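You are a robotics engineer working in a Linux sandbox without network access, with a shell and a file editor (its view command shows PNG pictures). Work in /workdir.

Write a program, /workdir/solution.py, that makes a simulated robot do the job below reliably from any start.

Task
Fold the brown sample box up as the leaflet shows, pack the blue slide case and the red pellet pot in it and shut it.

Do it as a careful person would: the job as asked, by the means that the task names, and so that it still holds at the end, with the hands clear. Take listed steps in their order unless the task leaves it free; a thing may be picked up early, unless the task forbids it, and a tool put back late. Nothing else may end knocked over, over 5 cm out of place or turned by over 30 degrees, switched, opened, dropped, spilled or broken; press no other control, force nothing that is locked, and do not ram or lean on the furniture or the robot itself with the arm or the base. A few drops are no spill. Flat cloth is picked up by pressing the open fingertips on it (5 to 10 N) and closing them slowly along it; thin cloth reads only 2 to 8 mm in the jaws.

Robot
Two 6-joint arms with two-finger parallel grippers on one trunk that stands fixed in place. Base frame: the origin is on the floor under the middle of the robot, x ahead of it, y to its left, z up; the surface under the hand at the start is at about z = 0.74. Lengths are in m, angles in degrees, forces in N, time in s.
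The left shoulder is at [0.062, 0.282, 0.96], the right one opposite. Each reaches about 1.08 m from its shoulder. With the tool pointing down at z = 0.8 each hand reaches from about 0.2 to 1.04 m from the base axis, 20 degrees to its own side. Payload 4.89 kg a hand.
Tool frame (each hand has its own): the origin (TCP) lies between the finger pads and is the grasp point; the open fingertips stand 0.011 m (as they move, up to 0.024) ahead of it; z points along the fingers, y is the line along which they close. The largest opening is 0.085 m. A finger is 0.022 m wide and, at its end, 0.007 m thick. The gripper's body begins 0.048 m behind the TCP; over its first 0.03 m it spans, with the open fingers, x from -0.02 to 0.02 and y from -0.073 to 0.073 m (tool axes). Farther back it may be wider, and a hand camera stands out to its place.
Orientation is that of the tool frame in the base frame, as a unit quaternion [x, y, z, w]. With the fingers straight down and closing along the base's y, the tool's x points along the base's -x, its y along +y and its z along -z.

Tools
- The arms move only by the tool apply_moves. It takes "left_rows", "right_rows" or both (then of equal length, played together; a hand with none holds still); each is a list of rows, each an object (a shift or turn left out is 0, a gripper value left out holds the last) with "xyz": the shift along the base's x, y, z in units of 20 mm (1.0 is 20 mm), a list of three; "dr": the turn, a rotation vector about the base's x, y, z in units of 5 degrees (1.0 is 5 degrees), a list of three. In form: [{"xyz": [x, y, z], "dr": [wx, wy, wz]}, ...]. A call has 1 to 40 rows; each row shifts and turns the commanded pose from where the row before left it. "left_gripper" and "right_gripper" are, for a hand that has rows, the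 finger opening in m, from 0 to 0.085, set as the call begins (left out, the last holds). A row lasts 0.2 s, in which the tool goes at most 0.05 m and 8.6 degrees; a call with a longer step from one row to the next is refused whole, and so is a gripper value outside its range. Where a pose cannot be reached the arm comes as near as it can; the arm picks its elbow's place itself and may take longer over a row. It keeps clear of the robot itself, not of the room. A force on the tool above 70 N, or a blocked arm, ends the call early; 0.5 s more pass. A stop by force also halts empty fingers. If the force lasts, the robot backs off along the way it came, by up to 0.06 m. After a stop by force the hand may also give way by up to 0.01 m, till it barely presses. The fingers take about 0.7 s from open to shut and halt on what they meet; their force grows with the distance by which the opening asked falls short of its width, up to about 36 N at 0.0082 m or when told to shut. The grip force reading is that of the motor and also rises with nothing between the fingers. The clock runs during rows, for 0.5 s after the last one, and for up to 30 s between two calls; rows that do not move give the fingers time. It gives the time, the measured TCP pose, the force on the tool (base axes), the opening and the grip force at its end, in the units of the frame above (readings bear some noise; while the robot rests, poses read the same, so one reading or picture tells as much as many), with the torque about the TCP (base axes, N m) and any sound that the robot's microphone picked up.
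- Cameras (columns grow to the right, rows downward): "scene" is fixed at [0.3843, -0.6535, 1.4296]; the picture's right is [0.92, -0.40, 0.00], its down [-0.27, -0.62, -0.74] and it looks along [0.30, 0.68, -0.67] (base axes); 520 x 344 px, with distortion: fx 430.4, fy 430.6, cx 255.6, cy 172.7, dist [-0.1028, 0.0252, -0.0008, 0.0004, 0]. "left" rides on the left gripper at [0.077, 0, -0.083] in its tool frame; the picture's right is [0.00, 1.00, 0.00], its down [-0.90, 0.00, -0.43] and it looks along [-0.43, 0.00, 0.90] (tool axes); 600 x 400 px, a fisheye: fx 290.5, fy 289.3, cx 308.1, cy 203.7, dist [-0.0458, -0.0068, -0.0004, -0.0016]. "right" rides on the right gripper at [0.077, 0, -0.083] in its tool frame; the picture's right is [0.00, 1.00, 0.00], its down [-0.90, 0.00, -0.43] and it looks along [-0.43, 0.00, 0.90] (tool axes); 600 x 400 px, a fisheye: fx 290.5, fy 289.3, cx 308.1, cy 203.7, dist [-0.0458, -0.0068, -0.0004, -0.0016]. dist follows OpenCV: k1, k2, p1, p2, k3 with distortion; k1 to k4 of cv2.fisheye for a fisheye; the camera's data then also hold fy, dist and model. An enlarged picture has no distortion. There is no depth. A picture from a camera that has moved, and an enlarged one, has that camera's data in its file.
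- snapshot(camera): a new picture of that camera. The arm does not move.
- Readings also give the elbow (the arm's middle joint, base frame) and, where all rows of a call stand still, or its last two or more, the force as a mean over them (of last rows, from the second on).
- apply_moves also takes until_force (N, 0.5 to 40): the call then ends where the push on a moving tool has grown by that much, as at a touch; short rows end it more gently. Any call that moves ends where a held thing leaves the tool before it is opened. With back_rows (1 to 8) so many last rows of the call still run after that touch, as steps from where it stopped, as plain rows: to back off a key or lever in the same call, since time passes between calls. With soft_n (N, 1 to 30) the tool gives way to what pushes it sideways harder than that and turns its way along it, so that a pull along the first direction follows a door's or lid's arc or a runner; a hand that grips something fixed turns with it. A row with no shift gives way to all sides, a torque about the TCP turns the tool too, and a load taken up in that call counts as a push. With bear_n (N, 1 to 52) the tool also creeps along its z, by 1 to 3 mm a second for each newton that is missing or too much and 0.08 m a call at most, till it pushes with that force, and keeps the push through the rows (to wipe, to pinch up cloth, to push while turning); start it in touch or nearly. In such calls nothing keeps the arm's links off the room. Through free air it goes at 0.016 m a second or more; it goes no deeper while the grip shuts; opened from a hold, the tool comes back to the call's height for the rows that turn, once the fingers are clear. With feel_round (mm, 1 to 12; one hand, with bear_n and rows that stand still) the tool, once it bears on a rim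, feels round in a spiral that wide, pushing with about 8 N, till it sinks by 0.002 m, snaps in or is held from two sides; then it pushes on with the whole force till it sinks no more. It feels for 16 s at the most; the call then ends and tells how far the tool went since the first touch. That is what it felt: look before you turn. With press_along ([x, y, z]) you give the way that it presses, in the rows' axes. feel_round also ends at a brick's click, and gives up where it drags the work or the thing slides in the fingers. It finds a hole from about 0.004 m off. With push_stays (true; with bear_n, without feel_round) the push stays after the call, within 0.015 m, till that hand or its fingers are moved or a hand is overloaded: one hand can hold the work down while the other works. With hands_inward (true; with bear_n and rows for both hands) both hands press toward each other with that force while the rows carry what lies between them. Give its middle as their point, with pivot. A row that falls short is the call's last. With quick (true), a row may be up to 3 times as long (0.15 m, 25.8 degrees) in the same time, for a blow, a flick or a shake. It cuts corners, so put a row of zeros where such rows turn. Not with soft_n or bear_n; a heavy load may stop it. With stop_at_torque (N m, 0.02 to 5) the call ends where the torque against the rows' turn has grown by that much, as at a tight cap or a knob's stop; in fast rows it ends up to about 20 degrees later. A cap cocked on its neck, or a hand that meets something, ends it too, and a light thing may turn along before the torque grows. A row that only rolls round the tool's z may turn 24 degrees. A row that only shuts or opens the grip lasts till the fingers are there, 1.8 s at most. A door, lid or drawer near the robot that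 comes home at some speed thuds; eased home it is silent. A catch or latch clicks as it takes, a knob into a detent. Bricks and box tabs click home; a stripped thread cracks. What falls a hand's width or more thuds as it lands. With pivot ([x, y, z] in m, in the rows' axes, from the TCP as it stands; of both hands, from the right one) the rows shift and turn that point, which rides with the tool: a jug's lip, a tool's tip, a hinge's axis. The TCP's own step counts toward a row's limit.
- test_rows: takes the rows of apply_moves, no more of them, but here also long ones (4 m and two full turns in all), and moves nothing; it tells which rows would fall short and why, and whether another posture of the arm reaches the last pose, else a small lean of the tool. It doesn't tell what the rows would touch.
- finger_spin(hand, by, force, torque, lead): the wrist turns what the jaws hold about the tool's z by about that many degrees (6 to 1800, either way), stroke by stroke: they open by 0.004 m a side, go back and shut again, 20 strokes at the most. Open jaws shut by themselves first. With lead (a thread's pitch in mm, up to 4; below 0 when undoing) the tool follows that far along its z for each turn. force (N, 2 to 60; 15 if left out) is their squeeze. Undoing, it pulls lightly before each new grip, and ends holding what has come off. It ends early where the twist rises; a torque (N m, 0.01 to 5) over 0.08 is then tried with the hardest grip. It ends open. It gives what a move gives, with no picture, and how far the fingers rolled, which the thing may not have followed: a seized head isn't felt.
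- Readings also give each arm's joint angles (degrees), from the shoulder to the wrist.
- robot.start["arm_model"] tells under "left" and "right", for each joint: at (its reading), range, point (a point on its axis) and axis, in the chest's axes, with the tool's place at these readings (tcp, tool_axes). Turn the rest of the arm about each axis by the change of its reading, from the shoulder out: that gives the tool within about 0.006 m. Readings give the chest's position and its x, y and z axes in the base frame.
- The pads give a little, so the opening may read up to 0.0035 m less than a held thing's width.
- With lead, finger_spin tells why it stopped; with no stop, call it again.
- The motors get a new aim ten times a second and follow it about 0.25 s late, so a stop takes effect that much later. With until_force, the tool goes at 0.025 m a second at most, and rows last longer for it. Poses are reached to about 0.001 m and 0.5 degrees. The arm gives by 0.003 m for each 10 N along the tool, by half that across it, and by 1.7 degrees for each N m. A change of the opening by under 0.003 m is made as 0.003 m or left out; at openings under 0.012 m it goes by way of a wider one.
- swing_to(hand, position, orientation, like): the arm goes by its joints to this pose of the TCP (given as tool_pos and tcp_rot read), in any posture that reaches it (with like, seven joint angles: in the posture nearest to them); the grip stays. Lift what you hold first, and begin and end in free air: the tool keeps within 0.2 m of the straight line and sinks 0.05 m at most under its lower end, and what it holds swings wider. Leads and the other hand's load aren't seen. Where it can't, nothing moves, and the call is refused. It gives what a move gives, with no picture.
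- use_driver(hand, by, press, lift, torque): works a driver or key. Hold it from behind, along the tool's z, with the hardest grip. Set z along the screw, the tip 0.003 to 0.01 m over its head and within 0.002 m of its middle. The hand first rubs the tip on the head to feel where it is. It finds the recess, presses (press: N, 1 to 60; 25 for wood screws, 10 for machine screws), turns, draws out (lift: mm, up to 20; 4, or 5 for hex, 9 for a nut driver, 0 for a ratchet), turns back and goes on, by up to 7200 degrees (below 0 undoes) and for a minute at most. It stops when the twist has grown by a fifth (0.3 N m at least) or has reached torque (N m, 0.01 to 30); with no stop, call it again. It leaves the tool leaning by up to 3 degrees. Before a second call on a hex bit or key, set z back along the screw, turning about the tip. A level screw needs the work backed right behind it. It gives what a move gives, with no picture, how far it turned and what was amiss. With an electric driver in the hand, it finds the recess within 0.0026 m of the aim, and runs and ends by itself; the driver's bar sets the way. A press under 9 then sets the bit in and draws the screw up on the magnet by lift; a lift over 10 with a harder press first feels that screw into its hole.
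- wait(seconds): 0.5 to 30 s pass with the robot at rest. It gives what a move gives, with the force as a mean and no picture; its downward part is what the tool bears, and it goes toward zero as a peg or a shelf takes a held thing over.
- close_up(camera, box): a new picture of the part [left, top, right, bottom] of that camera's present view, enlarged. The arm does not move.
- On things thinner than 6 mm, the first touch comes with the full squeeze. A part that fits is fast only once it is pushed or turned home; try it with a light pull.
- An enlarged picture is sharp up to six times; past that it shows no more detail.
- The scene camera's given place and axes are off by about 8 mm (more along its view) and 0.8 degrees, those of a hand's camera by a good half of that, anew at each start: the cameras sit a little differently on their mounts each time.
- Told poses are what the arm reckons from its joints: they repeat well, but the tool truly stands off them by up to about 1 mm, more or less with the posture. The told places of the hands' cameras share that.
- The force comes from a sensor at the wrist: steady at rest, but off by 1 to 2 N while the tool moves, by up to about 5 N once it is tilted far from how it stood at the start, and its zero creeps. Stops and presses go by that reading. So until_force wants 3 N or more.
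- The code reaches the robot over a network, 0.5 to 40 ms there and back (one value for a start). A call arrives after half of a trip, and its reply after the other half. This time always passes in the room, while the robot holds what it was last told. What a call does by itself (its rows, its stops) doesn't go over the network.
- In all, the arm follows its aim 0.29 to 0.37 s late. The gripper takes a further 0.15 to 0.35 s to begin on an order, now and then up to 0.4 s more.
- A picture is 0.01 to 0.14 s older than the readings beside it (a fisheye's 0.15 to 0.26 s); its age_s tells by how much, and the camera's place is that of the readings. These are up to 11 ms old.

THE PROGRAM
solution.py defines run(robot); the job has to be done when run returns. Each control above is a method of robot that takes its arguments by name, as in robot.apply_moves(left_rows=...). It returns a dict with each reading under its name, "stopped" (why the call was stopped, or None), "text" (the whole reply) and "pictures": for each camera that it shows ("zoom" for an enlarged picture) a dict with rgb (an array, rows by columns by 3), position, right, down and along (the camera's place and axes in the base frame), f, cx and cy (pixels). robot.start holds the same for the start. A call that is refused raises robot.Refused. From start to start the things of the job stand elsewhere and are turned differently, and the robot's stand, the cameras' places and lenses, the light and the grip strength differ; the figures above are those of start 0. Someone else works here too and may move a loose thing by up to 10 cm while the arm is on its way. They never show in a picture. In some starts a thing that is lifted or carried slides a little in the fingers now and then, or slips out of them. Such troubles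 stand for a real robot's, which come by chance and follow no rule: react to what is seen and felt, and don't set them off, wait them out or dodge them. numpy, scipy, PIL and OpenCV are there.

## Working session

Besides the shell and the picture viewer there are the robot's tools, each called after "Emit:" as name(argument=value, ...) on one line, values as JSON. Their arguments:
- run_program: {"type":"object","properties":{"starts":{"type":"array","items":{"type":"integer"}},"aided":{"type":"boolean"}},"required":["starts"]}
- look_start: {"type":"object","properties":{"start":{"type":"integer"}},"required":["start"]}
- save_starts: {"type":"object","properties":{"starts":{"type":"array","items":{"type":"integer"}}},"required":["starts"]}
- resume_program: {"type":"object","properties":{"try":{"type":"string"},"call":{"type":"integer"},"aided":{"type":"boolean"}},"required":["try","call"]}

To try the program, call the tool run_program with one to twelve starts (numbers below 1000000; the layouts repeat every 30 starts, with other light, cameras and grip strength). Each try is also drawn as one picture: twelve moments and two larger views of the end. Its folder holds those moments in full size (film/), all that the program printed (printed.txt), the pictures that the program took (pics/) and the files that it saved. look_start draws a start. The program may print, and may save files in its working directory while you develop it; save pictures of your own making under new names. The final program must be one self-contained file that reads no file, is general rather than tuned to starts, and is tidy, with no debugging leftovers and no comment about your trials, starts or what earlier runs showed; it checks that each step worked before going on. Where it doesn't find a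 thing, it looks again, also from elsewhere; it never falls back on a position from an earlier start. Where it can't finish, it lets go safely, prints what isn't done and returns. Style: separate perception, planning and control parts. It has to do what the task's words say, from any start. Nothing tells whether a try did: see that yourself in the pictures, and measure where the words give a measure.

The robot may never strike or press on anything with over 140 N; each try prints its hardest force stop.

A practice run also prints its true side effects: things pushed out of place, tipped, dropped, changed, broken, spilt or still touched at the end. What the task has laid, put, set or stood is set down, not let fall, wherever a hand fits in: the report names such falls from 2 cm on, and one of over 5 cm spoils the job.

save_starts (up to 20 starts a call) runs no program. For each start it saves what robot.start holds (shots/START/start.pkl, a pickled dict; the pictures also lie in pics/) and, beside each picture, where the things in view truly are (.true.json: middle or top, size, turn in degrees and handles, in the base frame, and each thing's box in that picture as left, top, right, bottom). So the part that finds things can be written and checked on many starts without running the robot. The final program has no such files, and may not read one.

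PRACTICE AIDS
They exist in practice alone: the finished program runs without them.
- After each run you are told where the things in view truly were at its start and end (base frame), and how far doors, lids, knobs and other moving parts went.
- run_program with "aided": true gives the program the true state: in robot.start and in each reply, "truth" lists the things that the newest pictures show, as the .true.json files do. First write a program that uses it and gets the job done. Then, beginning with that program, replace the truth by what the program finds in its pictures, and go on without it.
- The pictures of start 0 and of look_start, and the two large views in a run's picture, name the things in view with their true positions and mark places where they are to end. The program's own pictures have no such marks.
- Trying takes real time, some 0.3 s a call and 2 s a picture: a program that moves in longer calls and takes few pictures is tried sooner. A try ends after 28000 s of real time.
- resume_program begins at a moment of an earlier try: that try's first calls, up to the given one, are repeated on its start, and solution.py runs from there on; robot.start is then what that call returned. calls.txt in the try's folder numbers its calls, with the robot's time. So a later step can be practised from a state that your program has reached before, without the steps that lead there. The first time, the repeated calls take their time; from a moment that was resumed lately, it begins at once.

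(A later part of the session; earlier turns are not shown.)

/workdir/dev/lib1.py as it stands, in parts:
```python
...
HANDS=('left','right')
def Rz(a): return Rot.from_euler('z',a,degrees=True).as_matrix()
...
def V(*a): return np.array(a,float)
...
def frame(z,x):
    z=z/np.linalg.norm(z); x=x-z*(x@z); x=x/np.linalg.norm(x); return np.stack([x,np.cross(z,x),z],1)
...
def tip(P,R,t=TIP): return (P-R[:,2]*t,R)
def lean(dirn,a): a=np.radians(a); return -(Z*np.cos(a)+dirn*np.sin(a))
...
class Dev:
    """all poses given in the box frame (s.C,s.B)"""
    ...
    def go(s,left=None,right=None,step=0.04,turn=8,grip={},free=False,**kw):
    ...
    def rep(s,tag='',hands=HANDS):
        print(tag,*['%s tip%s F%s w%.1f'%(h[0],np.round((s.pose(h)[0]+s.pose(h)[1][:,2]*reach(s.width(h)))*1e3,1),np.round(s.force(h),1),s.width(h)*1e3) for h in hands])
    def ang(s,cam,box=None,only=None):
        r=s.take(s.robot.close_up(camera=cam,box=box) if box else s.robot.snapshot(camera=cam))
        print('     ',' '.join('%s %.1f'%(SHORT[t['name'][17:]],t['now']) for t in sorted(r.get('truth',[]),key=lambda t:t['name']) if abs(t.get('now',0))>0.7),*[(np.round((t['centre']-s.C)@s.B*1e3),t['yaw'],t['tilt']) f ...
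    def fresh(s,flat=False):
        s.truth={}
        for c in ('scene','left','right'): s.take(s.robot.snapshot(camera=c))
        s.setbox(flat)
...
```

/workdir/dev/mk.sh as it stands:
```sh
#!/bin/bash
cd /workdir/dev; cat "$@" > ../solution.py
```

```bash
cd /workdir; for r in 003 004 006 007 008 009 010 011 012 013 015; do echo "== $r"; sed -n '/^def run/,$p' runs/${r}_start1/solution.py | cut -c1-170 | head -14;  cut -c1-130 runs/${r}_start1/printed.txt | grep -v drift | head -9; done 2>/dev/null | head -230
```

```text
== 003
def run(robot):
    A=Arms(robot)
    b=A.truth['brown sample box']; C=V(*b['centre'][:2],0.74); B=Rz(b['yaw'])
    def W(x,y,z): return C+B@V(x,y,z)
    TIP=0.024
    def tip(P,R): return (P-R[:,2]*TIP,R)
    base=B@Rz(90)@DOWN   # closing along box x, camera toward box front
    RL=B@Ry(-25)@Rz(90)@DOWN
    RR=B@Ry(0)@Rz(90)@DOWN
    r=A.go(left=tip(W(-0.03,0,0.10),RL),right=tip(W(0.145,0,0.10),RR),grip={'left':0,'right':0})
    print(r['text'], r.keys()); A.show()
    A.go(left=tip(W(-0.03,0,0.015),RL),right=tip(W(0.145,0,0.012),RR)); A.show()
    r=A.go(right=tip(W(0.145,0,-0.01),RR),step=0.002,until_force=4); A.show('touch table'); print(r['text'])
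    A.go(right=A.cmd['right']); A.show('zero row')
time_s: 2.6
left_tool_pos: [0.4823, 0.1775, 0.8611]
left_tcp_rot: [0.127, 0.968, -0.216, -0.027]
left_wrist_force: [0.9, 1.0, -0.3]
left_ft_torque: [-0.13, 0.13, -0.05]
left_gripper_width: 0.0
left_gripper_force: 35.5
left_joint angles: [1.2, 11.3, 0.0, 125.5, 130.6, 65.7, -15.1]
left_elbow: [0.143, 0.4109, 1.3769]
== 004
def run(robot):
    A=Arms(robot)
    b=A.truth['brown sample box']; C=V(*b['centre'][:2],0.74); B=Rz(b['yaw'])
    def W(x,y,z): return C+B@V(x,y,z)
    TIP=0.0236
    def tip(P,R): return (P-R[:,2]*TIP,R)
    def rep(tag):
        print(tag,*['%s tip%s F%s'%(h[0],np.round((A.pose(h)[0]+A.pose(h)[1][:,2]*TIP-C)@B*1e3,1),np.round(A.force(h)@B,1)) for h in HANDS])
    def hz(h): A.take(robot.close_up(camera=h,box=[218,200,398,320]))
    RL=B@Ry(-25)@Rz(90)@DOWN
    RR=B@Ry(0)@Rz(90)@DOWN
    r=A.go(left=tip(W(-0.03,0,0.10),RL),right=tip(W(0.145,0,0.10),RR),grip={'left':0,'right':0})
    A.go(left=tip(W(-0.03,0,0.015),RL),right=tip(W(0.145,0,0.012),RR)); rep('')
    A.go(left=tip(W(-0.03,0,-0.002),RL),right=tip(W(0.145,0,0.0003),RR),step=0.004); rep('down')
 l tip[-29.5   0.3  15.3] F[-1.2  0.4 -0.2] r tip[144.5  -0.1  12.1] F[0.1 0.1 0.6]
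down l tip[-29.8   0.5   3.6] F[-0.8 -3.3 15.5] r tip[144.4  -0.1   0.6] F[0.5 0.2 0. ]
x 0.142 l tip[-29.8   0.5   3.5] F[-0.5 -3.3 15.2] r tip[142.1  -0.4   0.9] F[ 0.2 -0.   0.2]
x 0.141 l tip[-29.8   0.5   3.5] F[-0.5 -3.6 16. ] r tip[140.6  -0.   -0.1] F[ 0.3 -0.1 -0.4]
x 0.140 l tip[-29.8   0.5   3.5] F[-0.3 -3.1 15.3] r tip[139.7  -0.8   0.3] F[-0.1  0.2 -0.2]
x 0.139 l tip[-29.8   0.5   3.5] F[-0.6 -3.2 15.3] r tip[139.    0.1   0.5] F[1.9 0.8 0.7]
x 0.138 l tip[-29.8   0.5   3.6] F[-0.8 -3.  15.1] r tip[138.3  -0.2   1.9] F[1.7 0.9 3.3]
arc 2 l tip[-29.9   0.6   3.5] F[-0.7 -3.2 15.5] r tip[137.5  -0.3   2.5] F[0.5 0.6 2.1]
arc 4 l tip[-29.9   0.6   3.5] F[-0.7 -3.4 15.7] r tip[137.7  -0.6   2.7] F[0.2 0.6 0.4]
== 006
def run(robot):
    A=Arms(robot)
    b=A.truth['brown sample box']; C=V(*b['centre'][:2],0.74); B=Rz(b['yaw'])
    def W(x,y,z): return C+B@V(x,y,z)
    TIP=0.0236
    def tip(P,R): return (P-R[:,2]*TIP,R)
    def rep(tag):
        print(tag,*['%s tip%s F%s w%.4f'%(h[0],np.round((A.pose(h)[0]+A.pose(h)[1][:,2]*TIP-C)@B*1e3,1),np.round(A.force(h)@B,1),A.r[h+'_gripper_width']) for h in HANDS])
    for roll,tilt in [(90,0),(90,20),(90,45),(180,20),(180,45)]:
        RL=B@Ry(-tilt)@Rz(roll)@DOWN
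        RR=B@Ry(tilt)@Rz(180-roll)@DOWN
        z0=(0.0075 if roll==90 else 0.011)*np.sin(np.radians(tilt))
        print('roll',roll,'tilt',tilt,'corner',z0)
        A.go(left=tip(W(-0.05,0,0.03),RL),right=tip(W(0.18,0,0.03),RR),grip={'left':0,'right':0})
roll 90 tilt 0 corner 0.0
3 l tip[-50.2   0.1   5.6] F[-0.  -0.2  0.6] w0.0000 r tip[180.1  -0.1   3.2] F[ 0.  -0.1  0.5] w0.0000
1 l tip[-50.4   0.2   3.5] F[ 0.2  0.1 -0.1] w0.0000 r tip[180.3   0.2   1.3] F[ 0.2  0.4 -0.1] w0.0000
0 l tip[-50.3   0.4   3.2] F[ 0.2 -0.   1.9] w0.0000 r tip[180.2  -0.2   0.1] F[0.1 0.  0.1] w0.0000
-1 l tip[-50.3   0.4   3.2] F[ 0.1 -0.5  5.1] w0.0000 r tip[180.2  -0.2  -0.3] F[ 0.2 -0.3  2. ] w0.0000
-2 l tip[-50.3   0.4   3.1] F[ 0.3 -0.6  5. ] w0.0000 r tip[180.2  -0.2  -0.3] F[-0.2 -0.4  3.1] w0.0000
-3 l tip[-50.3   0.4   3.1] F[ 0.1 -1.2  7.4] w0.0000 r tip[180.2  -0.2  -0.3] F[ 0.4 -0.3  5.4] w0.0000
-4 l tip[-50.3   0.4   3. ] F[-0.  -1.5 10.5] w0.0000 r tip[180.2  -0.2  -0.3] F[ 1.3 -0.6  8. ] w0.0000
-6 l tip[-50.2   0.4   2.8] F[-0.3 -3.  15.5] w0.0000 r tip[180.2  -0.2  -0.4] F[ 2.1 -1.1 13.4] w0.0000
== 007
def run(robot):
    A=Arms(robot)
    b=A.truth['brown sample box']; C=V(*b['centre'][:2],0.74); B=Rz(b['yaw'])
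    def W(x,y,z): return C+B@V(x,y,z)
    TIP=0.0233
    def tip(P,R): return (P-R[:,2]*TIP,R)
    def rep(tag):
        print(tag,*['%s tip%s F%s'%(h[0],np.round((A.pose(h)[0]+A.pose(h)[1][:,2]*TIP-C)@B*1e3,1),np.round(A.force(h)@B,1)) for h in HANDS])
    def hz(h): A.take(robot.close_up(camera=h,box=[158,140,458,340])); print('     ',{k:v['now'] for k,v in A.truth.items() if abs(v.get('now',0))>0.5})
    RL=B@Ry(-25)@Rz(0)@DOWN
    RR=B@Ry(0)@Rz(180)@DOWN
    r=A.go(left=tip(W(-0.03,0,0.10),RL),right=tip(W(0.15,0,0.10),RR),grip={'left':0,'right':0})
    A.go(left=tip(W(-0.03,0,0.015),RL),right=tip(W(0.15,0,0.012),RR)); rep('')
    A.go(left=tip(W(-0.03,0,0.000),RL),right=tip(W(0.15,0,0.0003),RR),step=0.004); rep('down')
 l tip[-30.    0.1  15. ] F[-2.2  0.2 -0.3] r tip[149.1  -0.4  12.8] F[ 0.3 -0.   0.6]
down l tip[-30.2   0.    7.5] F[ 0.5 -4.7 22.6] r tip[149.4  -0.8   1.2] F[-0.2  0.3  0.4]
x 0.145 l tip[-30.2   0.    7.5] F[ 0.5 -4.9 22.2] r tip[144.2  -0.8   0.9] F[ 1.3 -0.1  0.5]
x 0.144 l tip[-30.2   0.    7.5] F[ 0.5 -4.6 21.9] r tip[144.2  -1.    1.2] F[ 2.9 -0.5  0.2]
x 0.143 l tip[-30.2   0.2   7.5] F[ 0.5 -4.4 22.2] r tip[144.2  -0.8   1.2] F[ 5.4 -0.1  1. ]
x 0.142 l tip[-30.4   0.2   7.5] F[-0.5 -4.3 21.7] r tip[143.9  -0.8   1.2] F[7.9 0.2 1.1]
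      {}
arc 2 l tip[-30.5   0.3   7.5] F[-0.7 -4.3 22.1] r tip[144.   -0.9   2. ] F[ 5.4 -0.  -0.8]
arc 4 l tip[-30.6   0.3   7.5] F[-0.6 -4.2 22. ] r tip[143.8  -0.8   3. ] F[ 5.1  0.  -0.8]
== 008
def run(robot):
    A=Dev(robot); A.setbox(); W=A.W; B=A.B
    RL=B@Ry(-25)@Rz(0)@DOWN
    RR=B@Ry(0)@Rz(180)@DOWN
    r=A.go(left=tip(W(-0.03,0,0.10),RL),right=tip(W(0.15,0,0.10),RR),grip={'left':0,'right':0})
    A.go(left=tip(W(-0.03,0,0.015),RL),right=tip(W(0.15,0,0.012),RR))
    A.go(left=tip(W(-0.03,0,0.000),RL),right=tip(W(0.15,0,-0.0015),RR),step=0.004); A.rep('down')
    A.go(right=tip(W(0.142,0,-0.0015),RR),step=0.003); A.rep('in')
    p0=W(0.142,0,-0.001); L=0.0415
    def arc(th): t=np.radians(th); return tip(p0+B@V(L*(np.cos(t)-1),0,L*np.sin(t)),RR)
    A.go(right=[arc(t) for t in (3,6,10,15,20,25)],step=0.004); A.rep('arc')
    A.ang('right')
    p,R=A.cmd['right']
    A.go(right=(p+B@V(0.02,0,0),R),step=0.01); A.rep('away'); A.ang('right')
down l tip[-30.2   0.    7.5] F[ 0.5 -4.7 22.2] r tip[149.4  -0.7   0.2] F[0.4 0.  3.9]
in l tip[-30.3   0.1   7.5] F[-0.1 -4.8 22.1] r tip[144.1  -0.9   0.2] F[9.3 0.4 4.3]
arc l tip[-30.7   0.4   7.5] F[-1.2 -4.4 22.6] r tip[137.   -0.3  17.4] F[0.3 0.2 0.2]
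      {} [([0.472, 0.14, 0.741], -105.0, 0)]
away l tip[-30.7   0.4   7.5] F[-1.5 -4.3 22.3] r tip[157.5  -1.   17.6] F[-0.2  0.   0.2]
      {} [([0.472, 0.14, 0.741], -105.0, 0)]
0.0608
== 009
def run(robot):
    A=Dev(robot); A.setbox(); W=A.W; B=A.B
    RL=B@Ry(-25)@Rz(0)@DOWN
    RR=B@Ry(0)@Rz(180)@DOWN
    r=A.go(left=tip(W(-0.03,0,0.10),RL),right=tip(W(0.15,0,0.10),RR),grip={'left':0,'right':0})
    A.go(left=tip(W(-0.03,0,0.015),RL),right=tip(W(0.15,0,0.012),RR)); A.rep('free')
    A.go(left=tip(W(-0.03,0,-0.004),RL),right=tip(W(0.15,0,-0.001),RR),step=0.004); A.rep('down')
    A.go(right=tip(W(0.140,0,-0.001),RR),step=0.003); A.rep('in')
    p0=W(0.140,0,-0.001); L=0.0415
    def arc(th): t=np.radians(th); return tip(p0+B@V(L*(np.cos(t)-1),0,L*np.sin(t)),RR)
    for t in (2,4,6,8,10,13,16,20):
        A.go(right=arc(t),step=0.004); A.rep('arc %d'%t,['right']); A.ang('right',[158,140,458,340])
    p,R=A.cmd['right']
    A.go(right=(p+B@V(0.02,0,0),R),step=0.01); A.rep('away'); A.ang('right')
free l tip[-30.    0.1  15. ] F[-2.2  0.2 -0.3] r tip[149.1  -0.4  12.8] F[ 0.3 -0.   0.6]
down l tip[-30.2   0.1   7.4] F[ 1.1 -7.4 34.3] r tip[149.6  -0.3   0.2] F[-0.1 -1.2  2.5]
in l tip[-30.8   0.4   7.4] F[-0.6 -6.6 33.7] r tip[143.7  -0.6   0.4] F[13.5 -0.1  5.5]
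arc 2 r tip[143.6  -0.6   0.4] F[10.8  1.8  1.7]
      {} [([0.472, 0.14, 0.741], -105.0, 0)]
arc 4 r tip[143.5  -0.6   0.5] F[10.1  1.9 -0.2]
      {} [([0.472, 0.14, 0.741], -105.0, 0)]
arc 6 r tip[143.3  -0.5   1.9] F[10.8  2.3 -0.7]
      {'right side': 2.6} [([0.472, 0.14, 0.741], -105.0, 0)]
== 010
def run(robot):
    A=Dev(robot); A.setbox(); W=A.W; B=A.B
    X,Y,Z=B.T
    RR=B@Ry(25)@Rz(180)@DOWN
    h=Hinge(W(-0.0915,0,0.0015),-X,Z,0.0415); w=0.055
    def P(p,psi=82): return h.pad(p,psi,w,-Y)
    def rp(tag):
        p,R=A.pose('left'); sg=np.sign(R[:,1]@h.u); ww=A.r['left_gripper_width']; print(tag,np.round((p+R[:,2]*reach(ww)+R[:,1]*sg*ww/2-A.C)@B*1e3,1),np.round(A.force('le
    A.go(left=P(W(-0.14,0,0.08)),right=tip(W(0.05,0,0.08),RR),grip={'left':w,'right':0})
    A.go(left=P(W(-0.14,0,0.01)),right=tip(W(0.05,0,0.015),RR)); rp('free')
    A.go(left=P(W(-0.14,0,-0.0005)),right=tip(W(0.05,0,-0.003),RR),step=0.004); rp('down')
    A.go(left=P(h.at(h.L-0.003,0,-0.002)),step=0.004); rp('in')
    A.go(left=[P(h.at(h.L-0.003,t,-0.002)) for t in range(5,36,5)],step=0.004); rp('35'); A.ang('left')
    A.go(left=P(h.at(h.L+0.012,25,-0.002)),step=0.01); rp('off'); A.ang('left')
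box [0.4715 0.139  0.74  ] -105.03202609244374
free [-140.2   -0.2   10.2] [-0.9  0.3 -0.2] 0.0552 0.1
down [-140.5   -0.1    0.9] [ 0.1 -1.6  3.8] 0.0556 0.2
in [-132.1   -0.2    1. ] [-5.5 -1.9  1.5] 0.056 2.9
35 [-123.9   -0.    22.3] [-1.   0.  -0.7] 0.0552 0.1
      {} [([0.472, 0.139, 0.741], -105.0, 0)]
off [-140.5   -0.1   23. ] [-1.5  0.  -0.7] 0.0552 0.1
      {} [([0.472, 0.139, 0.741], -105.0, 0)]
under [-130.9    0.2    3.5] [-3.6  0.9  1.6] 0.0556 0.8
== 011
def run(robot):
    A=Dev(robot); A.setbox(); W=A.W; B=A.B
    X,Y,Z=B.T
    RR=B@Ry(25)@Rz(180)@DOWN
    h=Hinge(W(-0.0915,0,0.0015),-X,Z,0.0415); w=0.055
    def P(p,psi=82): return h.pad(p,psi,w,-Y)
    def rp(tag):
        p,R=A.pose('left'); sg=np.sign(R[:,1]@h.u); ww=A.r['left_gripper_width']; print(tag,np.round((p+R[:,2]*reach(ww)+R[:,1]*sg*ww/2-A.C)@B*1e3,1),np.round(A.force('le
    A.go(left=P(W(-0.14,0,0.08)),right=tip(W(0.05,0,0.08),RR),grip={'left':w,'right':0})
    A.go(left=P(W(-0.14,0,0.01)),right=tip(W(0.05,0,0.015),RR)); rp('free')
    A.go(left=P(W(-0.14,0,-0.0005)),right=tip(W(0.05,0,-0.003),RR),step=0.004); rp('down')
    d=0.003
    for i in range(5):
        A.go(left=P(h.at(h.L-d,0,-0.0015)),step=0.004); rp('in %.4f'%d)
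box [0.4715 0.139  0.74  ] -105.03202609244374
free [-140.2    0.1   10.2] [-1.5  0.4 -0.2] 0.0552 0.1
down [-140.1    0.1    0.9] [0.3 0.1 2.4] 0.0552 0.1
in 0.0030 [-132.     0.1    1. ] [-5.7 -0.3  1.8] 0.056 2.8
in 0.0050 [-131.8    0.1    1.4] [-10.4   0.4  -0.3] 0.0564 4.4
in 0.0059 [-131.7    0.4    1.1] [-13.4  -0.8   0.3] 0.0568 6.6
(4, 8) [-131.1    0.3    5.2] [-11.    0.7  -1.1] 0.0564 5.4
      {'left side': 6.2} [([0.472, 0.139, 0.741], -105.0, 0)]
(12, 16) [-130.3    0.4   10.1] [-13.1  -0.   -1.6] 0.0568 6.6
== 012
def run(robot):
    A=Dev(robot); A.setbox(); W=A.W; B=A.B
    X,Y,Z=B.T
    RR=B@Ry(25)@Rz(180)@DOWN
    h=Hinge(W(-0.0915,0,0.0015),-X,Z,0.0415); w=0.055
    def P(p,psi=82): return h.pad(p,psi,w,-Y)
    def rp(tag):
        p,R=A.pose('left'); sg=np.sign(R[:,1]@h.u); ww=A.r['left_gripper_width']; print(tag,np.round((p+R[:,2]*reach(ww)+R[:,1]*sg*ww/2-A.C)@B*1e3,1),np.round(A.force('le
    A.go(left=P(W(-0.14,0,0.08)),right=tip(W(0.05,0,0.08),RR),grip={'left':w,'right':0})
    A.go(left=P(W(-0.14,0,0.01)),right=tip(W(0.05,0,0.015),RR)); rp('free')
    A.go(left=P(W(-0.14,0,-0.0005)),right=tip(W(0.05,0,-0.003),RR),step=0.004); rp('down')
    d=0.003
    for i in range(5):
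        A.go(left=P(h.at(h.L-d,0,-0.0015)),step=0.004); rp('in %.4f'%d)
box [0.4715 0.139  0.74  ] -105.03202609244374
free [-140.2   -0.2   10.2] [-0.9  0.3 -0.2] 0.0552 0.1
down [-140.5   -0.1    0.9] [ 0.1 -1.6  3.8] 0.0556 0.2
in 0.0030 [-132.1   -0.2    1. ] [-5.5 -1.9  1.5] 0.056 2.9
in 0.0051 [-131.8   -0.1    1.4] [-10.    0.4  -1. ] 0.0564 4.4
in 0.0061 [-131.7    0.3    1.1] [-13.1  -0.4  -0.4] 0.0568 6.6
45 [-121.3    0.3   27.5] [-9.6 -0.6  1.9] 0.0564 5.0
      {'left side': 40.7} [([0.472, 0.139, 0.741], -105.0, 0)]
off [-140.9   -0.    22.7] [-0.4  0.1  0. ] 0.0552 0.0
== 013
def run(robot):
    A=Dev(robot); A.setbox(); W=A.W; B=A.B
    X,Y,Z=B.T
    RR=B@Ry(25)@Rz(180)@DOWN
    for h,hold in ((Hinge(W(-0.087,0.178,0.0015),-X,Z,0.033),(0.06,0.17)),(Hinge(W(-0.0915,0,0.0015),-X,Z,0.0415),(0.06,0))):
        A.go(left=h.pad(h.at(h.L+0.008,0,0.08),82,0.055,-Y),right=tip(W(*hold,0.08),RR),grip={'left':0.055,'right':0})
        A.go(right=tip(W(*hold,0.015),RR))
        A.go(right=tip(W(*hold,-0.003),RR),step=0.004)
        prelift(A,'left',h,-Y); A.ang('left')
        A.go(left=[pushpose(Hinge(h.H,h.u,h.n,h.L+0.015),20,-Y)],grip={'left':0},step=0.005)
        prev=20
        for th in (90,135,150,165,178):
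            A.go(left=[pushpose(h,t,-Y) for t in np.linspace(prev,th,12)],step=0.006); A.rep('push %d'%th,['left']); A.ang('left')
            prev=th*0.35
box [0.4715 0.139  0.74  ] -105.03202609244374
```

```bash
cd /workdir; python3 - <<'E'
import json,glob,numpy as np
for n in range(20):
    T={}
    for f in glob.glob(f'shots/{n}/pics/*.true.json'):
        for t in json.load(open(f))['things']: T[t['name']]=t
    b=T.get('brown sample box'); c=T.get('blue slide case'); p=T.get('red pellet pot'); tr=T.get('grey sample tray'); l=T.get('sample box leaflet')
    s=''
    if c and p:
        d=np.array(p['centre'][:2])-c['centre'][:2]; a=np.radians(c['yaw']); s='pot in case frame %s'%np.round(np.array([[np.cos(a),np.sin(a)],[-np.sin(a),np.cos(a)]])@d*1e3)
    print(n,b['centre'],b['yaw'],b['foot_top_z'],b['size'],s,c and c['size'],p and p['size'],tr and tr['centre'][:2],l and (l['centre'][:2],l['yaw']))
E
cat > dev/e10.py <<'E'
def run(robot):
    A=Dev(robot); A.fresh(True); C0=A.C.copy(); y0=np.degrees(np.arctan2(A.B[1,0],A.B[0,0]))
    A.C=V(0,0,0.74); A.B=np.eye(3); C0[2]=0
    pts={'left':V(-0.05,0.17,0),'right':V(0.05,-0.05,0)}; mid=V(0,0.05,0)
    def pose(h,M,yaw,z):
        o=Y if h=='left' else -Y
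        return tip(M+Rz(yaw)@(pts[h]-mid)+Z*(z+0.003+0.0065*np.sin(np.radians(25)))+o*0.006,frame(lean(o,25),-X))
    M0=C0+Rz(y0)@mid
    A.go(**{h:[pose(h,M0,y0,0.08),pose(h,M0,y0,0.006)] for h in HANDS},grip={'left':0,'right':0},free=True); A.rep('near')
    A.go(**{h:pose(h,M0,y0,-0.003) for h in HANDS},step=0.004); A.rep('press')
    M1=M0+V(0,0.04,0)
    A.go(**{h:pose(h,M1,y0,-0.003) for h in HANDS},step=0.008); A.rep('shift'); A.ang('left')
    for a in (-30,-60,-90):
        A.go(**{h:[pose(h,M1,y0+t,-0.003) for t in np.linspace(a+25,a,6)] for h in HANDS},step=0.012); A.rep('turn %d'%a); A.ang('left')
    print('expect',M1-Rz(y0-90)@mid,y0-90)
    A.go(**{h:pose(h,M1,y0-90,0.1) for h in HANDS}); A.ang('left')
E
bash dev/mk.sh lib1.py e10.py
```

```text
0 [0.517, 0.131, 0.741] -108.0 [0.74, 0.743] [0.183, 0.133, 0.003] pot in case frame [ -5. -75.] [0.084, 0.032, 0.018] [0.049, 0.049, 0.018] [0.597, -0.217] None
1 [0.472, 0.139, 0.741] -105.0 [0.74, 0.743] [0.183, 0.133, 0.003] pot in case frame [ -5. -75.] [0.084, 0.032, 0.018] [0.049, 0.049, 0.018] [0.548, -0.247] None
2 [0.486, 0.233, 0.741] -58.0 [0.74, 0.743] [0.183, 0.133, 0.003] pot in case frame [ -6. -75.] [0.084, 0.032, 0.018] [0.049, 0.049, 0.018] [0.384, -0.068] None
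3 [0.517, 0.191, 0.741] -31.0 [0.74, 0.743] [0.183, 0.133, 0.003] pot in case frame [ -6. -75.] [0.084, 0.032, 0.018] [0.049, 0.049, 0.018] [0.461, -0.096] None
4 [0.567, 0.259, 0.741] -95.0 [0.74, 0.743] [0.183, 0.133, 0.003] pot in case frame [ -5. -74.] [0.084, 0.032, 0.018] [0.049, 0.049, 0.018] [0.536, -0.011] None
5 [0.502, 0.227, 0.741] 6.0 [0.74, 0.743] [0.183, 0.133, 0.003] pot in case frame [ -5. -75.] [0.084, 0.032, 0.018] [0.049, 0.049, 0.018] [0.49, -0.078] None
6 [0.419, 0.185, 0.741] -84.0 [0.74, 0.743] [0.183, 0.133, 0.003] pot in case frame [ -6. -75.] [0.084, 0.032, 0.018] [0.049, 0.049, 0.018] [0.504, -0.053] ([0.871, -0.062], -81.0)
7 [0.494, 0.153, 0.741] -120.0 [0.74, 0.743] [0.183, 0.133, 0.003] pot in case frame [ -5. -74.] [0.084, 0.032, 0.018] [0.049, 0.049, 0.018] [0.448, -0.212] ([0.896, -0.027], -81.0)
8 [0.522, 0.12, 0.741] -1.0 [0.74, 0.743] [0.183, 0.133, 0.003] pot in case frame [ -6. -75.] [0.084, 0.032, 0.018] [0.049, 0.049, 0.018] [0.472, -0.163] ([0.893, 0.03], -72.0)
9 [0.458, 0.222, 0.741] -122.0 [0.74, 0.743] [0.183, 0.133, 0.003] pot in case frame [ -5. -74.] [0.084, 0.032, 0.018] [0.049, 0.049, 0.018] [0.489, -0.061] None
10 [0.519, 0.138, 0.741] 160.0 [0.74, 0.743] [0.183, 0.133, 0.003] pot in case frame [ -5. -75.] [0.084, 0.032, 0.018] [0.049, 0.049, 0.018] [0.564, -0.241] ([0.875, -0.065], -82.0)
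11 [0.624, 0.006, 0.741] -33.0 [0.74, 0.743] [0.183, 0.133, 0.003] pot in case frame [ -5. -74.] [0.084, 0.032, 0.018] [0.049, 0.049, 0.018] [0.604, -0.274] None
12 [0.442, 0.245, 0.741] 18.0 [0.74, 0.743] [0.183, 0.133, 0.003] pot in case frame [ -6. -75.] [0.084, 0.032, 0.018] [0.049, 0.049, 0.018] [0.556, -0.047] ([0.872, 0.104], -72.0)
13 [0.471, 0.1, 0.741] -80.0 [0.74, 0.743] [0.183, 0.133, 0.003] pot in case frame [ -6. -75.] [0.084, 0.032, 0.018] [0.049, 0.049, 0.018] [0.559, -0.146] ([0.906, -0.036], -75.0)
14 [0.473, 0.018, 0.741] -49.0 [0.74, 0.743] [0.183, 0.133, 0.003] pot in case frame [ -4. -74.] [0.084, 0.032, 0.018] [0.049, 0.049, 0.018] None None
15 [0.516, 0.09, 0.741] -97.0 [0.74, 0.743] [0.183, 0.133, 0.003] pot in case frame [ -5. -74.] [0.084, 0.032, 0.018] [0.049, 0.049, 0.018] [0.538, -0.24] None
16 [0.541, 0.204, 0.742] -152.0 [0.74, 0.743] [0.183, 0.133, 0.003] pot in case frame [ -5. -75.] [0.084, 0.032, 0.018] [0.049, 0.049, 0.018] [0.655, -0.131] None
17 [0.512, 0.157, 0.741] 15.0 [0.74, 0.743] [0.183, 0.133, 0.003] pot in case frame [ -6. -75.] [0.084, 0.032, 0.018] [0.049, 0.049, 0.018] None ([0.902, -0.09], -83.0)
18 [0.537, 0.103, 0.741] -58.0 [0.74, 0.743] [0.183, 0.133, 0.003] pot in case frame [ -5. -74.] [0.084, 0.032, 0.018] [0.049, 0.049, 0.018] [0.613, -0.211] None
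19 [0.552, 0.18, 0.741] -82.0 [0.74, 0.743] [0.183, 0.133, 0.003] pot in case frame [ -5. -75.] [0.084, 0.032, 0.018] [0.049, 0.049, 0.018] [0.472, -0.16] None
```

Emit:
run_program(starts=[8], aided=true)

```text
start 8: the program ran to its end; ended at 13 s after 15 calls; force stops 0; side effects: none; picture: runs/031_start8/film.png
truly, at the start (base frame, m): brown sample box middle [0.522, 0.12, 0.741], turned -1.0 degrees; blue slide case middle [0.51, -0.177, 0.753], turned -105.0 degrees; brown sample box inside top [0.522, 0.122, 0.743], turned -1.0 degrees; red pellet pot middle [0.439, -0.152, 0.753], turned -119.0 degrees; brown sample box right lid wing middle [0.626, 0.29, 0.741], turned to 0.0 degrees (shut 90.0, open 0.0); brown sample box right back ear middle [0.635, 0.205, 0.741], turned to 0.0 degrees (shut 90.0, open 0.0); brown sample box lid middle [0.524, 0.289, 0.741], turned to 0.0 degrees (shut 90.0, open 0.0); yellow lens cloth middle [0.63, -0.432, 0.762], its own corners [[0.596, -0.352, 0.741], [0.586, -0.424, 0.758], [0.646, -0.565, 0.741], [0.599, -0.449, 0.768]], 18% lying open; brown sample box right side middle [0.634, 0.119, 0.741], turned to 0.0 degrees (shut 90.0, open 0.0); brown sample box back wall middle [0.523, 0.207, 0.741], turned to -0.0 degrees (shut 90.0, open 0.0); brown sample box lid flap middle [0.525, 0.367, 0.741], turned to 0.0 degrees (shut 90.0, open 0.0); brown sample box right front ear middle [0.633, 0.03, 0.741], turned to -0.0 degrees (shut 90.0, open 0.0); brown sample box left lid wing middle [0.422, 0.293, 0.741], turned to 0.0 degrees (shut 90.0, open 0.0); grey sample tray middle [0.472, -0.163, 0.744], turned -109.0 degrees; brown sample box left back ear middle [0.411, 0.208, 0.741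], turned to 0.0 degrees (shut 90.0, open 0.0); sample box leaflet middle [0.893, 0.03, 0.873], turned -72.0 degrees
truly, at the end (base frame, m): brown sample box middle [0.499, 0.159, 0.742], turned -41.0 degrees; blue slide case middle [0.51, -0.177, 0.753], turned -105.0 degrees; brown sample box inside top [0.5, 0.16, 0.743], turned -41.0 degrees; red pellet pot middle [0.439, -0.152, 0.753], turned -119.0 degrees; brown sample box lid middle [0.61, 0.287, 0.742], turned to 0.0 degrees (shut 90.0, open 0.0); brown sample box front wall middle [0.442, 0.093, 0.742], turned to 0.0 degrees (shut 90.0, open 0.0); brown sample box left front ear middle [0.356, 0.165, 0.742], turned to 0.0 degrees (shut 90.0, open 0.0); brown sample box wall top middle [0.427, 0.075, 0.742], turned to 0.0 degrees (shut 90.0, open 0.0); brown sample box right lid wing middle [0.689, 0.223, 0.742], turned to 0.1 degrees (shut 90.0, open 0.0); brown sample box lid flap middle [0.66, 0.346, 0.742], turned to 0.0 degrees (shut 90.0, open 0.0); brown sample box inner wall middle [0.411, 0.057, 0.742], turned to 0.0 degrees (shut 90.0, open 0.0); brown sample box left side middle [0.414, 0.232, 0.742], turned to 0.0 degrees (shut 90.0, open 0.0); brown sample box back wall middle [0.556, 0.225, 0.742], turned to -0.0 degrees (shut 90.0, open 0.0); brown sample box right back ear middle [0.641, 0.152, 0.742], turned to 0.0 degrees (shut 90.0, open 0.0); brown sample box left lid wing middle [0.534, 0.356, 0.742], turned to 0.1 degrees (shut 90.0, open 0.0); brown sample box left back ear middle [0.471, 0.298, 0.742], turned to 0.0 degrees (shut 90.0, open 0.0)
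truly, parts that move: brown sample box right lid wing turns from 90 (shut) to 0 (open) degrees: 0 at the start, 0 to 0.1 on the way, 0.1 at the end; brown sample box right back ear turns from 90 (shut) to 0 (open) degrees: 0 at the start, 0 to 0 on the way, 0 at the end; brown sample box lid turns from 90 (shut) to 0 (open) degrees: 0 at the start, 0 to 0 on the way, 0 at the end; brown sample box right side turns from 90 (shut) to 0 (open) degrees: 0 at the start, 0 to 0 on the way, 0 at the end; brown sample box back wall turns from 90 (shut) to 0 (open) degrees: -0 at the start, -0.1 to -0 on the way, -0 at the end; brown sample box lid flap turns from 90 (shut) to 0 (open) degrees: 0 at the start, 0 to 0 on the way, 0 at the end; brown sample box right front ear turns from 90 (shut) to 0 (open) degrees: -0 at the start, -0 to -0 on the way, 0 at the end; brown sample box left lid wing turns from 90 (shut) to 0 (open) degrees: 0 at the start, 0 to 0.1 on the way, 0.1 at the end
box [0.5219 0.12   0.74  ] -0.7082351370986818
near l tip[473.8 296.2  11.3] F[-0.3  0.2  0.4] w0.0 r tip[571.2  64.3  12.1] F[0.6 0.3 0.9] w0.0
press l tip[474.6 297.    4.3] F[-1.4  0.   6.9] w0.0 r tip[571.6  63.5   3.8] F[0.2 0.7 3.8] w0.0
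shift l tip[474.6 336.4   4.6] F[-0.6 -1.   4.7] w0.0 r tip[571.  102.7   4.5] F[ 0.1 -3.1  6.8] w0.0
       (array([523., 156.,   2.]), -1.0, 0)
turn -30 l tip[541.7 345.3   4.4] F[-3.4  1.3  5.4] w0.0 r tip[515.4  91.5   5.1] F[ 2.2 -2.1  8.2] w0.0
       (array([508., 155.,   2.]), -15.0, 0)
turn -60 l tip[602.9 319.3   4.1] F[-2.7  3.2  5.7] w0.0 r tip[460.7 109.8   5.1] F[ 2.8 -3.9  8.2] w0.0
       (array([504., 157.,   2.]), -28.0, 0)
turn -90 l tip[644.  265.1   4.3] F[-0.7  2.8  5.5] w0.0 r tip[421.9 153.3   4.9] F[ 1.7 -3.3  8.6] w0.0
       (array([500., 159.,   2.]), -41.0, 0)
expect [0.4725 0.2106 0.    ] -90.70823513709868
       (array([499., 159.,   2.]), -41.0, 0)
```

```bash
cd /workdir; sed -i 's/V(-0.05,0.17,0)/V(-0.103,0.19,0)/; s/V(0.05,-0.05,0)/V(0.112,-0.088,0)/; s/-0.003)/-0.005)/g' dev/e10.py; bash dev/mk.sh lib1.py e10.py
```

```text
(no output)
```

Emit:
run_program(starts=[8], aided=true)

```text
start 8: the program ran to its end; ended at 16 s after 15 calls; force stops 0; side effects: none; picture: runs/032_start8/film.png
truly, at the start (base frame, m): brown sample box middle [0.522, 0.12, 0.741], turned -1.0 degrees; blue slide case middle [0.51, -0.177, 0.753], turned -105.0 degrees; brown sample box inside top [0.522, 0.122, 0.743], turned -1.0 degrees; red pellet pot middle [0.439, -0.152, 0.753], turned -119.0 degrees; brown sample box right lid wing middle [0.626, 0.29, 0.741], turned to 0.0 degrees (shut 90.0, open 0.0); brown sample box right back ear middle [0.635, 0.205, 0.741], turned to 0.0 degrees (shut 90.0, open 0.0); brown sample box lid middle [0.524, 0.289, 0.741], turned to 0.0 degrees (shut 90.0, open 0.0); yellow lens cloth middle [0.63, -0.432, 0.762], its own corners [[0.596, -0.352, 0.741], [0.586, -0.424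, 0.758], [0.646, -0.565, 0.741], [0.599, -0.449, 0.768]], 18% lying open; brown sample box right side middle [0.634, 0.119, 0.741], turned to 0.0 degrees (shut 90.0, open 0.0); brown sample box back wall middle [0.523, 0.207, 0.741], turned to -0.0 degrees (shut 90.0, open 0.0); brown sample box lid flap middle [0.525, 0.367, 0.741], turned to 0.0 degrees (shut 90.0, open 0.0); brown sample box right front ear middle [0.633, 0.03, 0.741], turned to -0.0 degrees (shut 90.0, open 0.0); brown sample box left lid wing middle [0.422, 0.293, 0.741], turned to 0.0 degrees (shut 90.0, open 0.0); grey sample tray middle [0.472, -0.163, 0.744], turned -109.0 degrees; brown sample box left back ear middle [0.411, 0.208, 0.741], turned to 0.0 degrees (shut 90.0, open 0.0); sample box leaflet middle [0.893, 0.03, 0.873], turned -72.0 degrees
truly, at the end (base frame, m): brown sample box middle [0.477, 0.184, 0.742], turned -69.0 degrees; blue slide case middle [0.51, -0.177, 0.753], turned -105.0 degrees; brown sample box inside top [0.479, 0.185, 0.743], turned -69.0 degrees; red pellet pot middle [0.439, -0.152, 0.753], turned -119.0 degrees; brown sample box right front ear middle [0.433, 0.048, 0.742], turned to 0.0 degrees (shut 90.0, open 0.0); brown sample box inner wall middle [0.351, 0.137, 0.742], turned to 0.0 degrees (shut 90.0, open 0.0); brown sample box wall top middle [0.373, 0.145, 0.742], turned to -0.0 degrees (shut 90.0, open 0.0); brown sample box left lid wing middle [0.602, 0.34, 0.742], turned to 0.0 degrees (shut 90.0, open 0.0); brown sample box front wall middle [0.396, 0.154, 0.742], turned to -0.0 degrees (shut 90.0, open 0.0); brown sample box lid flap middle [0.708, 0.271, 0.742], turned to 0.0 degrees (shut 90.0, open 0.0); brown sample box lid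 middle [0.636, 0.244, 0.741], turned to 0.0 degrees (shut 90.0, open 0.0); brown sample box right side middle [0.517, 0.079, 0.742], turned to 0.0 degrees (shut 90.0, open 0.0); brown sample box left back ear middle [0.519, 0.319, 0.742], turned to 0.0 degrees (shut 90.0, open 0.0); brown sample box back wall middle [0.559, 0.215, 0.742], turned to 0.0 degrees (shut 90.0, open 0.0); brown sample box left front ear middle [0.355, 0.258, 0.742], turned to 0.0 degrees (shut 90.0, open 0.0); brown sample box right lid wing middle [0.674, 0.149, 0.742], turned to 0.0 degrees (shut 90.0, open 0.0)
truly, parts that move: brown sample box right lid wing turns from 90 (shut) to 0 (open) degrees: 0 at the start, 0 to 0 on the way, 0 at the end; brown sample box right back ear turns from 90 (shut) to 0 (open) degrees: 0 at the start, 0 to 0 on the way, 0 at the end; brown sample box lid turns from 90 (shut) to 0 (open) degrees: 0 at the start, 0 to 0 on the way, 0 at the end; brown sample box right side turns from 90 (shut) to 0 (open) degrees: 0 at the start, 0 to 0 on the way, 0 at the end; brown sample box back wall turns from 90 (shut) to 0 (open) degrees: -0 at the start, -0 to -0 on the way, 0 at the end; brown sample box lid flap turns from 90 (shut) to 0 (open) degrees: 0 at the start, 0 to 0 on the way, 0 at the end; brown sample box right front ear turns from 90 (shut) to 0 (open) degrees: -0 at the start, -0 to -0 on the way, 0 at the end; brown sample box left lid wing turns from 90 (shut) to 0 (open) degrees: 0 at the start, 0 to 0 on the way, 0 at the end
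box [0.5219 0.12   0.74  ] -0.7082351370986818
near l tip[420.8 317.4  12.4] F[-0.3  0.6  0.1] w0.0 r tip[632.6  24.5  11.7] F[0.5 0.3 1.2] w0.0
press l tip[420.9 317.7   3.9] F[-2.6 -0.4 11.9] w0.0 r tip[633.1  24.9   4.4] F[-1.5 -0.8  8.3] w0.0
shift l tip[421.2 356.    3.9] F[-0.6 -4.1 13.2] w0.0 r tip[634.4  62.9   4.6] F[ 0.9 -3.8  8. ] w0.0
       (array([523., 155.,   2.]), -1.0, 0)
turn -30 l tip[504.2 389.5   3.8] F[-5.8  0.2 12.5] w0.0 r tip[551.   28.1   4.8] F[ 3.9  0.4 10.1] w0.0
       (array([507., 160.,   2.]), -24.0, 0)
turn -60 l tip[593.7 376.6   4.2] F[-5.1  3.3 12.8] w0.0 r tip[459.4  38.2   4.7] F[ 4.6 -1.8 10.4] w0.0
       (array([490., 169.,   2.]), -46.0, 0)
turn -90 l tip[664.4 320.    4.3] F[-1.3  5.3 10.9] w0.0 r tip[384.2  92.5   4.4] F[ 1.9 -4.7 11.3] w0.0
       (array([478., 184.,   2.]), -69.0, 0)
expect [0.4725 0.2106 0.    ] -90.70823513709868
       (array([477., 184.,   2.]), -69.0, 0)
```

```bash
cd /workdir; cat > dev/e10.py <<'E'
def run(robot):
    A=Dev(robot); A.fresh(True); C0=A.C.copy(); y0=np.degrees(np.arctan2(A.B[1,0],A.B[0,0]))
    A.C=V(0,0,0.74); A.B=np.eye(3); C0[2]=0
    pts={'left':V(-0.103,0.19,0),'right':V(0.112,-0.088,0)}; mid=V(0,0.05,0)
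    M0=C0+Rz(y0)@mid
    for name,a0,a1,step,z in (('flat fast',0,-30,0.012,-0.004),('flat slow',-30,-60,0.004,-0.004),('flat hard',-60,-90,0.012,-0.009)):
      def pose(h,M,yaw,z):
        return tip(M+Rz(yaw)@(pts[h]-mid)+Z*(z+0.003),Rz(yaw+45)@frame(-Z,-X))
      A.go(**{h:[pose(h,M0,y0+a0,0.05),pose(h,M0,y0+a0,0.004)] for h in HANDS},grip={'left':0,'right':0},free=True)
      A.go(**{h:pose(h,M0,y0+a0,z) for h in HANDS},step=0.004); A.rep('press')
      A.go(**{h:[pose(h,M0,y0+t,z) for t in np.linspace(a0,a1,7)[1:]] for h in HANDS},step=step); A.rep(name); A.ang('left')
      A.go(**{h:pose(h,M0,y0+a1,0.05) for h in HANDS})
E
bash dev/mk.sh lib1.py e10.py
```

```text
(no output)
```

Emit:
run_program(starts=[8], aided=true)

```text
start 8: the program ran to its end; ended at 24 s after 18 calls; force stops 0; side effects: none; picture: runs/033_start8/film.png
truly, at the start (base frame, m): brown sample box middle [0.522, 0.12, 0.741], turned -1.0 degrees; blue slide case middle [0.51, -0.177, 0.753], turned -105.0 degrees; brown sample box inside top [0.522, 0.122, 0.743], turned -1.0 degrees; red pellet pot middle [0.439, -0.152, 0.753], turned -119.0 degrees; brown sample box right lid wing middle [0.626, 0.29, 0.741], turned to 0.0 degrees (shut 90.0, open 0.0); brown sample box right back ear middle [0.635, 0.205, 0.741], turned to 0.0 degrees (shut 90.0, open 0.0); brown sample box lid middle [0.524, 0.289, 0.741], turned to 0.0 degrees (shut 90.0, open 0.0); yellow lens cloth middle [0.63, -0.432, 0.762], its own corners [[0.596, -0.352, 0.741], [0.586, -0.424, 0.758], [0.646, -0.565, 0.741], [0.599, -0.449, 0.768]], 18% lying open; brown sample box right side middle [0.634, 0.119, 0.741], turned to 0.0 degrees (shut 90.0, open 0.0); brown sample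 box back wall middle [0.523, 0.207, 0.741], turned to -0.0 degrees (shut 90.0, open 0.0); brown sample box lid flap middle [0.525, 0.367, 0.741], turned to 0.0 degrees (shut 90.0, open 0.0); brown sample box right front ear middle [0.633, 0.03, 0.741], turned to -0.0 degrees (shut 90.0, open 0.0); brown sample box left lid wing middle [0.422, 0.293, 0.741], turned to 0.0 degrees (shut 90.0, open 0.0); grey sample tray middle [0.472, -0.163, 0.744], turned -109.0 degrees; brown sample box left back ear middle [0.411, 0.208, 0.741], turned to 0.0 degrees (shut 90.0, open 0.0); sample box leaflet middle [0.893, 0.03, 0.873], turned -72.0 degrees
truly, at the end (base frame, m): brown sample box middle [0.479, 0.164, 0.742], turned -81.0 degrees; blue slide case middle [0.51, -0.177, 0.753], turned -105.0 degrees; brown sample box inside top [0.481, 0.164, 0.743], turned -81.0 degrees; red pellet pot middle [0.439, -0.152, 0.753], turned -119.0 degrees; brown sample box right front ear middle [0.408, 0.039, 0.742], turned to 0.0 degrees (shut 90.0, open 0.0); brown sample box left lid wing middle [0.634, 0.291, 0.742], turned to 0.1 degrees (shut 90.0, open 0.0); brown sample box lid middle [0.647, 0.189, 0.742], turned to 0.0 degrees (shut 90.0, open 0.0); brown sample box wall top middle [0.369, 0.147, 0.742], turned to -0.0 degrees (shut 90.0, open 0.0); brown sample box inner wall middle [0.346, 0.143, 0.742], turned to 0.2 degrees (shut 90.0, open 0.0); brown sample box front wall middle [0.393, 0.15, 0.742], turned to 0.0 degrees (shut 90.0, open 0.0); brown sample box lid flap middle [0.723, 0.201, 0.742], turned to 0.3 degrees (shut 90.0, open 0.0); brown sample box right side middle [0.496, 0.053, 0.742], turned to 0.0 degrees (shut 90.0, open 0.0); brown sample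 box left back ear middle [0.548, 0.287, 0.742], turned to 0.0 degrees (shut 90.0, open 0.0); brown sample box back wall middle [0.566, 0.177, 0.742], turned to -0.0 degrees (shut 90.0, open 0.0); brown sample box right lid wing middle [0.665, 0.088, 0.742], turned to 0.1 degrees (shut 90.0, open 0.0); brown sample box right back ear middle [0.582, 0.066, 0.742], turned to 0.0 degrees (shut 90.0, open 0.0)
truly, parts that move: brown sample box right lid wing turns from 90 (shut) to 0 (open) degrees: 0 at the start, 0 to 0.1 on the way, 0.1 at the end; brown sample box right back ear turns from 90 (shut) to 0 (open) degrees: 0 at the start, 0 to 0 on the way, 0 at the end; brown sample box lid turns from 90 (shut) to 0 (open) degrees: 0 at the start, 0 to 0 on the way, 0 at the end; brown sample box right side turns from 90 (shut) to 0 (open) degrees: 0 at the start, 0 to 0.1 on the way, 0 at the end; brown sample box back wall turns from 90 (shut) to 0 (open) degrees: -0 at the start, -0 to -0 on the way, -0 at the end; brown sample box lid flap turns from 90 (shut) to 0 (open) degrees: 0 at the start, 0 to 0.3 on the way, 0.3 at the end; brown sample box right front ear turns from 90 (shut) to 0 (open) degrees: -0 at the start, -0 to -0 on the way, 0 at the end; brown sample box left lid wing turns from 90 (shut) to 0 (open) degrees: 0 at the start, 0 to 0.1 on the way, 0.1 at the end
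box [0.5219 0.12   0.74  ] -0.7082351370986818
press l tip[421.  311.7   2.9] F[-4.1  1.6 12.8] w0.0 r tip[632.8  30.5   3.4] F[-2.6 -2.  10.5] w0.0
flat fast l tip[504.9 342.7   3. ] F[-6.3 -1.3 13.4] w0.0 r tip[550.4  -5.8   3.6] F[3.4 0.  9.5] w0.0
       (array([502., 125.,   2.]), -27.0, 0)
press l tip[505.4 342.9   3.2] F[-2.2 -0.4 10.3] w0.0 r tip[548.1  -6.1   3.2] F[ 0.1 -2.7  8.9] w0.0
flat slow l tip[593.4 329.2   3.1] F[-5.6  1.3 14.3] w0.0 r tip[458.8   5.4   3.5] F[ 4.  -1.2 10.4] w0.0
       (array([485., 141.,   2.]), -55.0, 0)
press l tip[594.4 328.6   2.7] F[-4.3  0.5 21.9] w0.0 r tip[456.1   5.    3.4] F[-6.3 -2.7 25.4] w0.0
flat hard l tip[663.9 273.9   2.6] F[-6.9  5.5 20.4] w0.0 r tip[386.2  59.1   3.3] F[ 6.1 -7.5 23. ] w0.0
       (array([480., 164.,   2.]), -81.0, 0)
```

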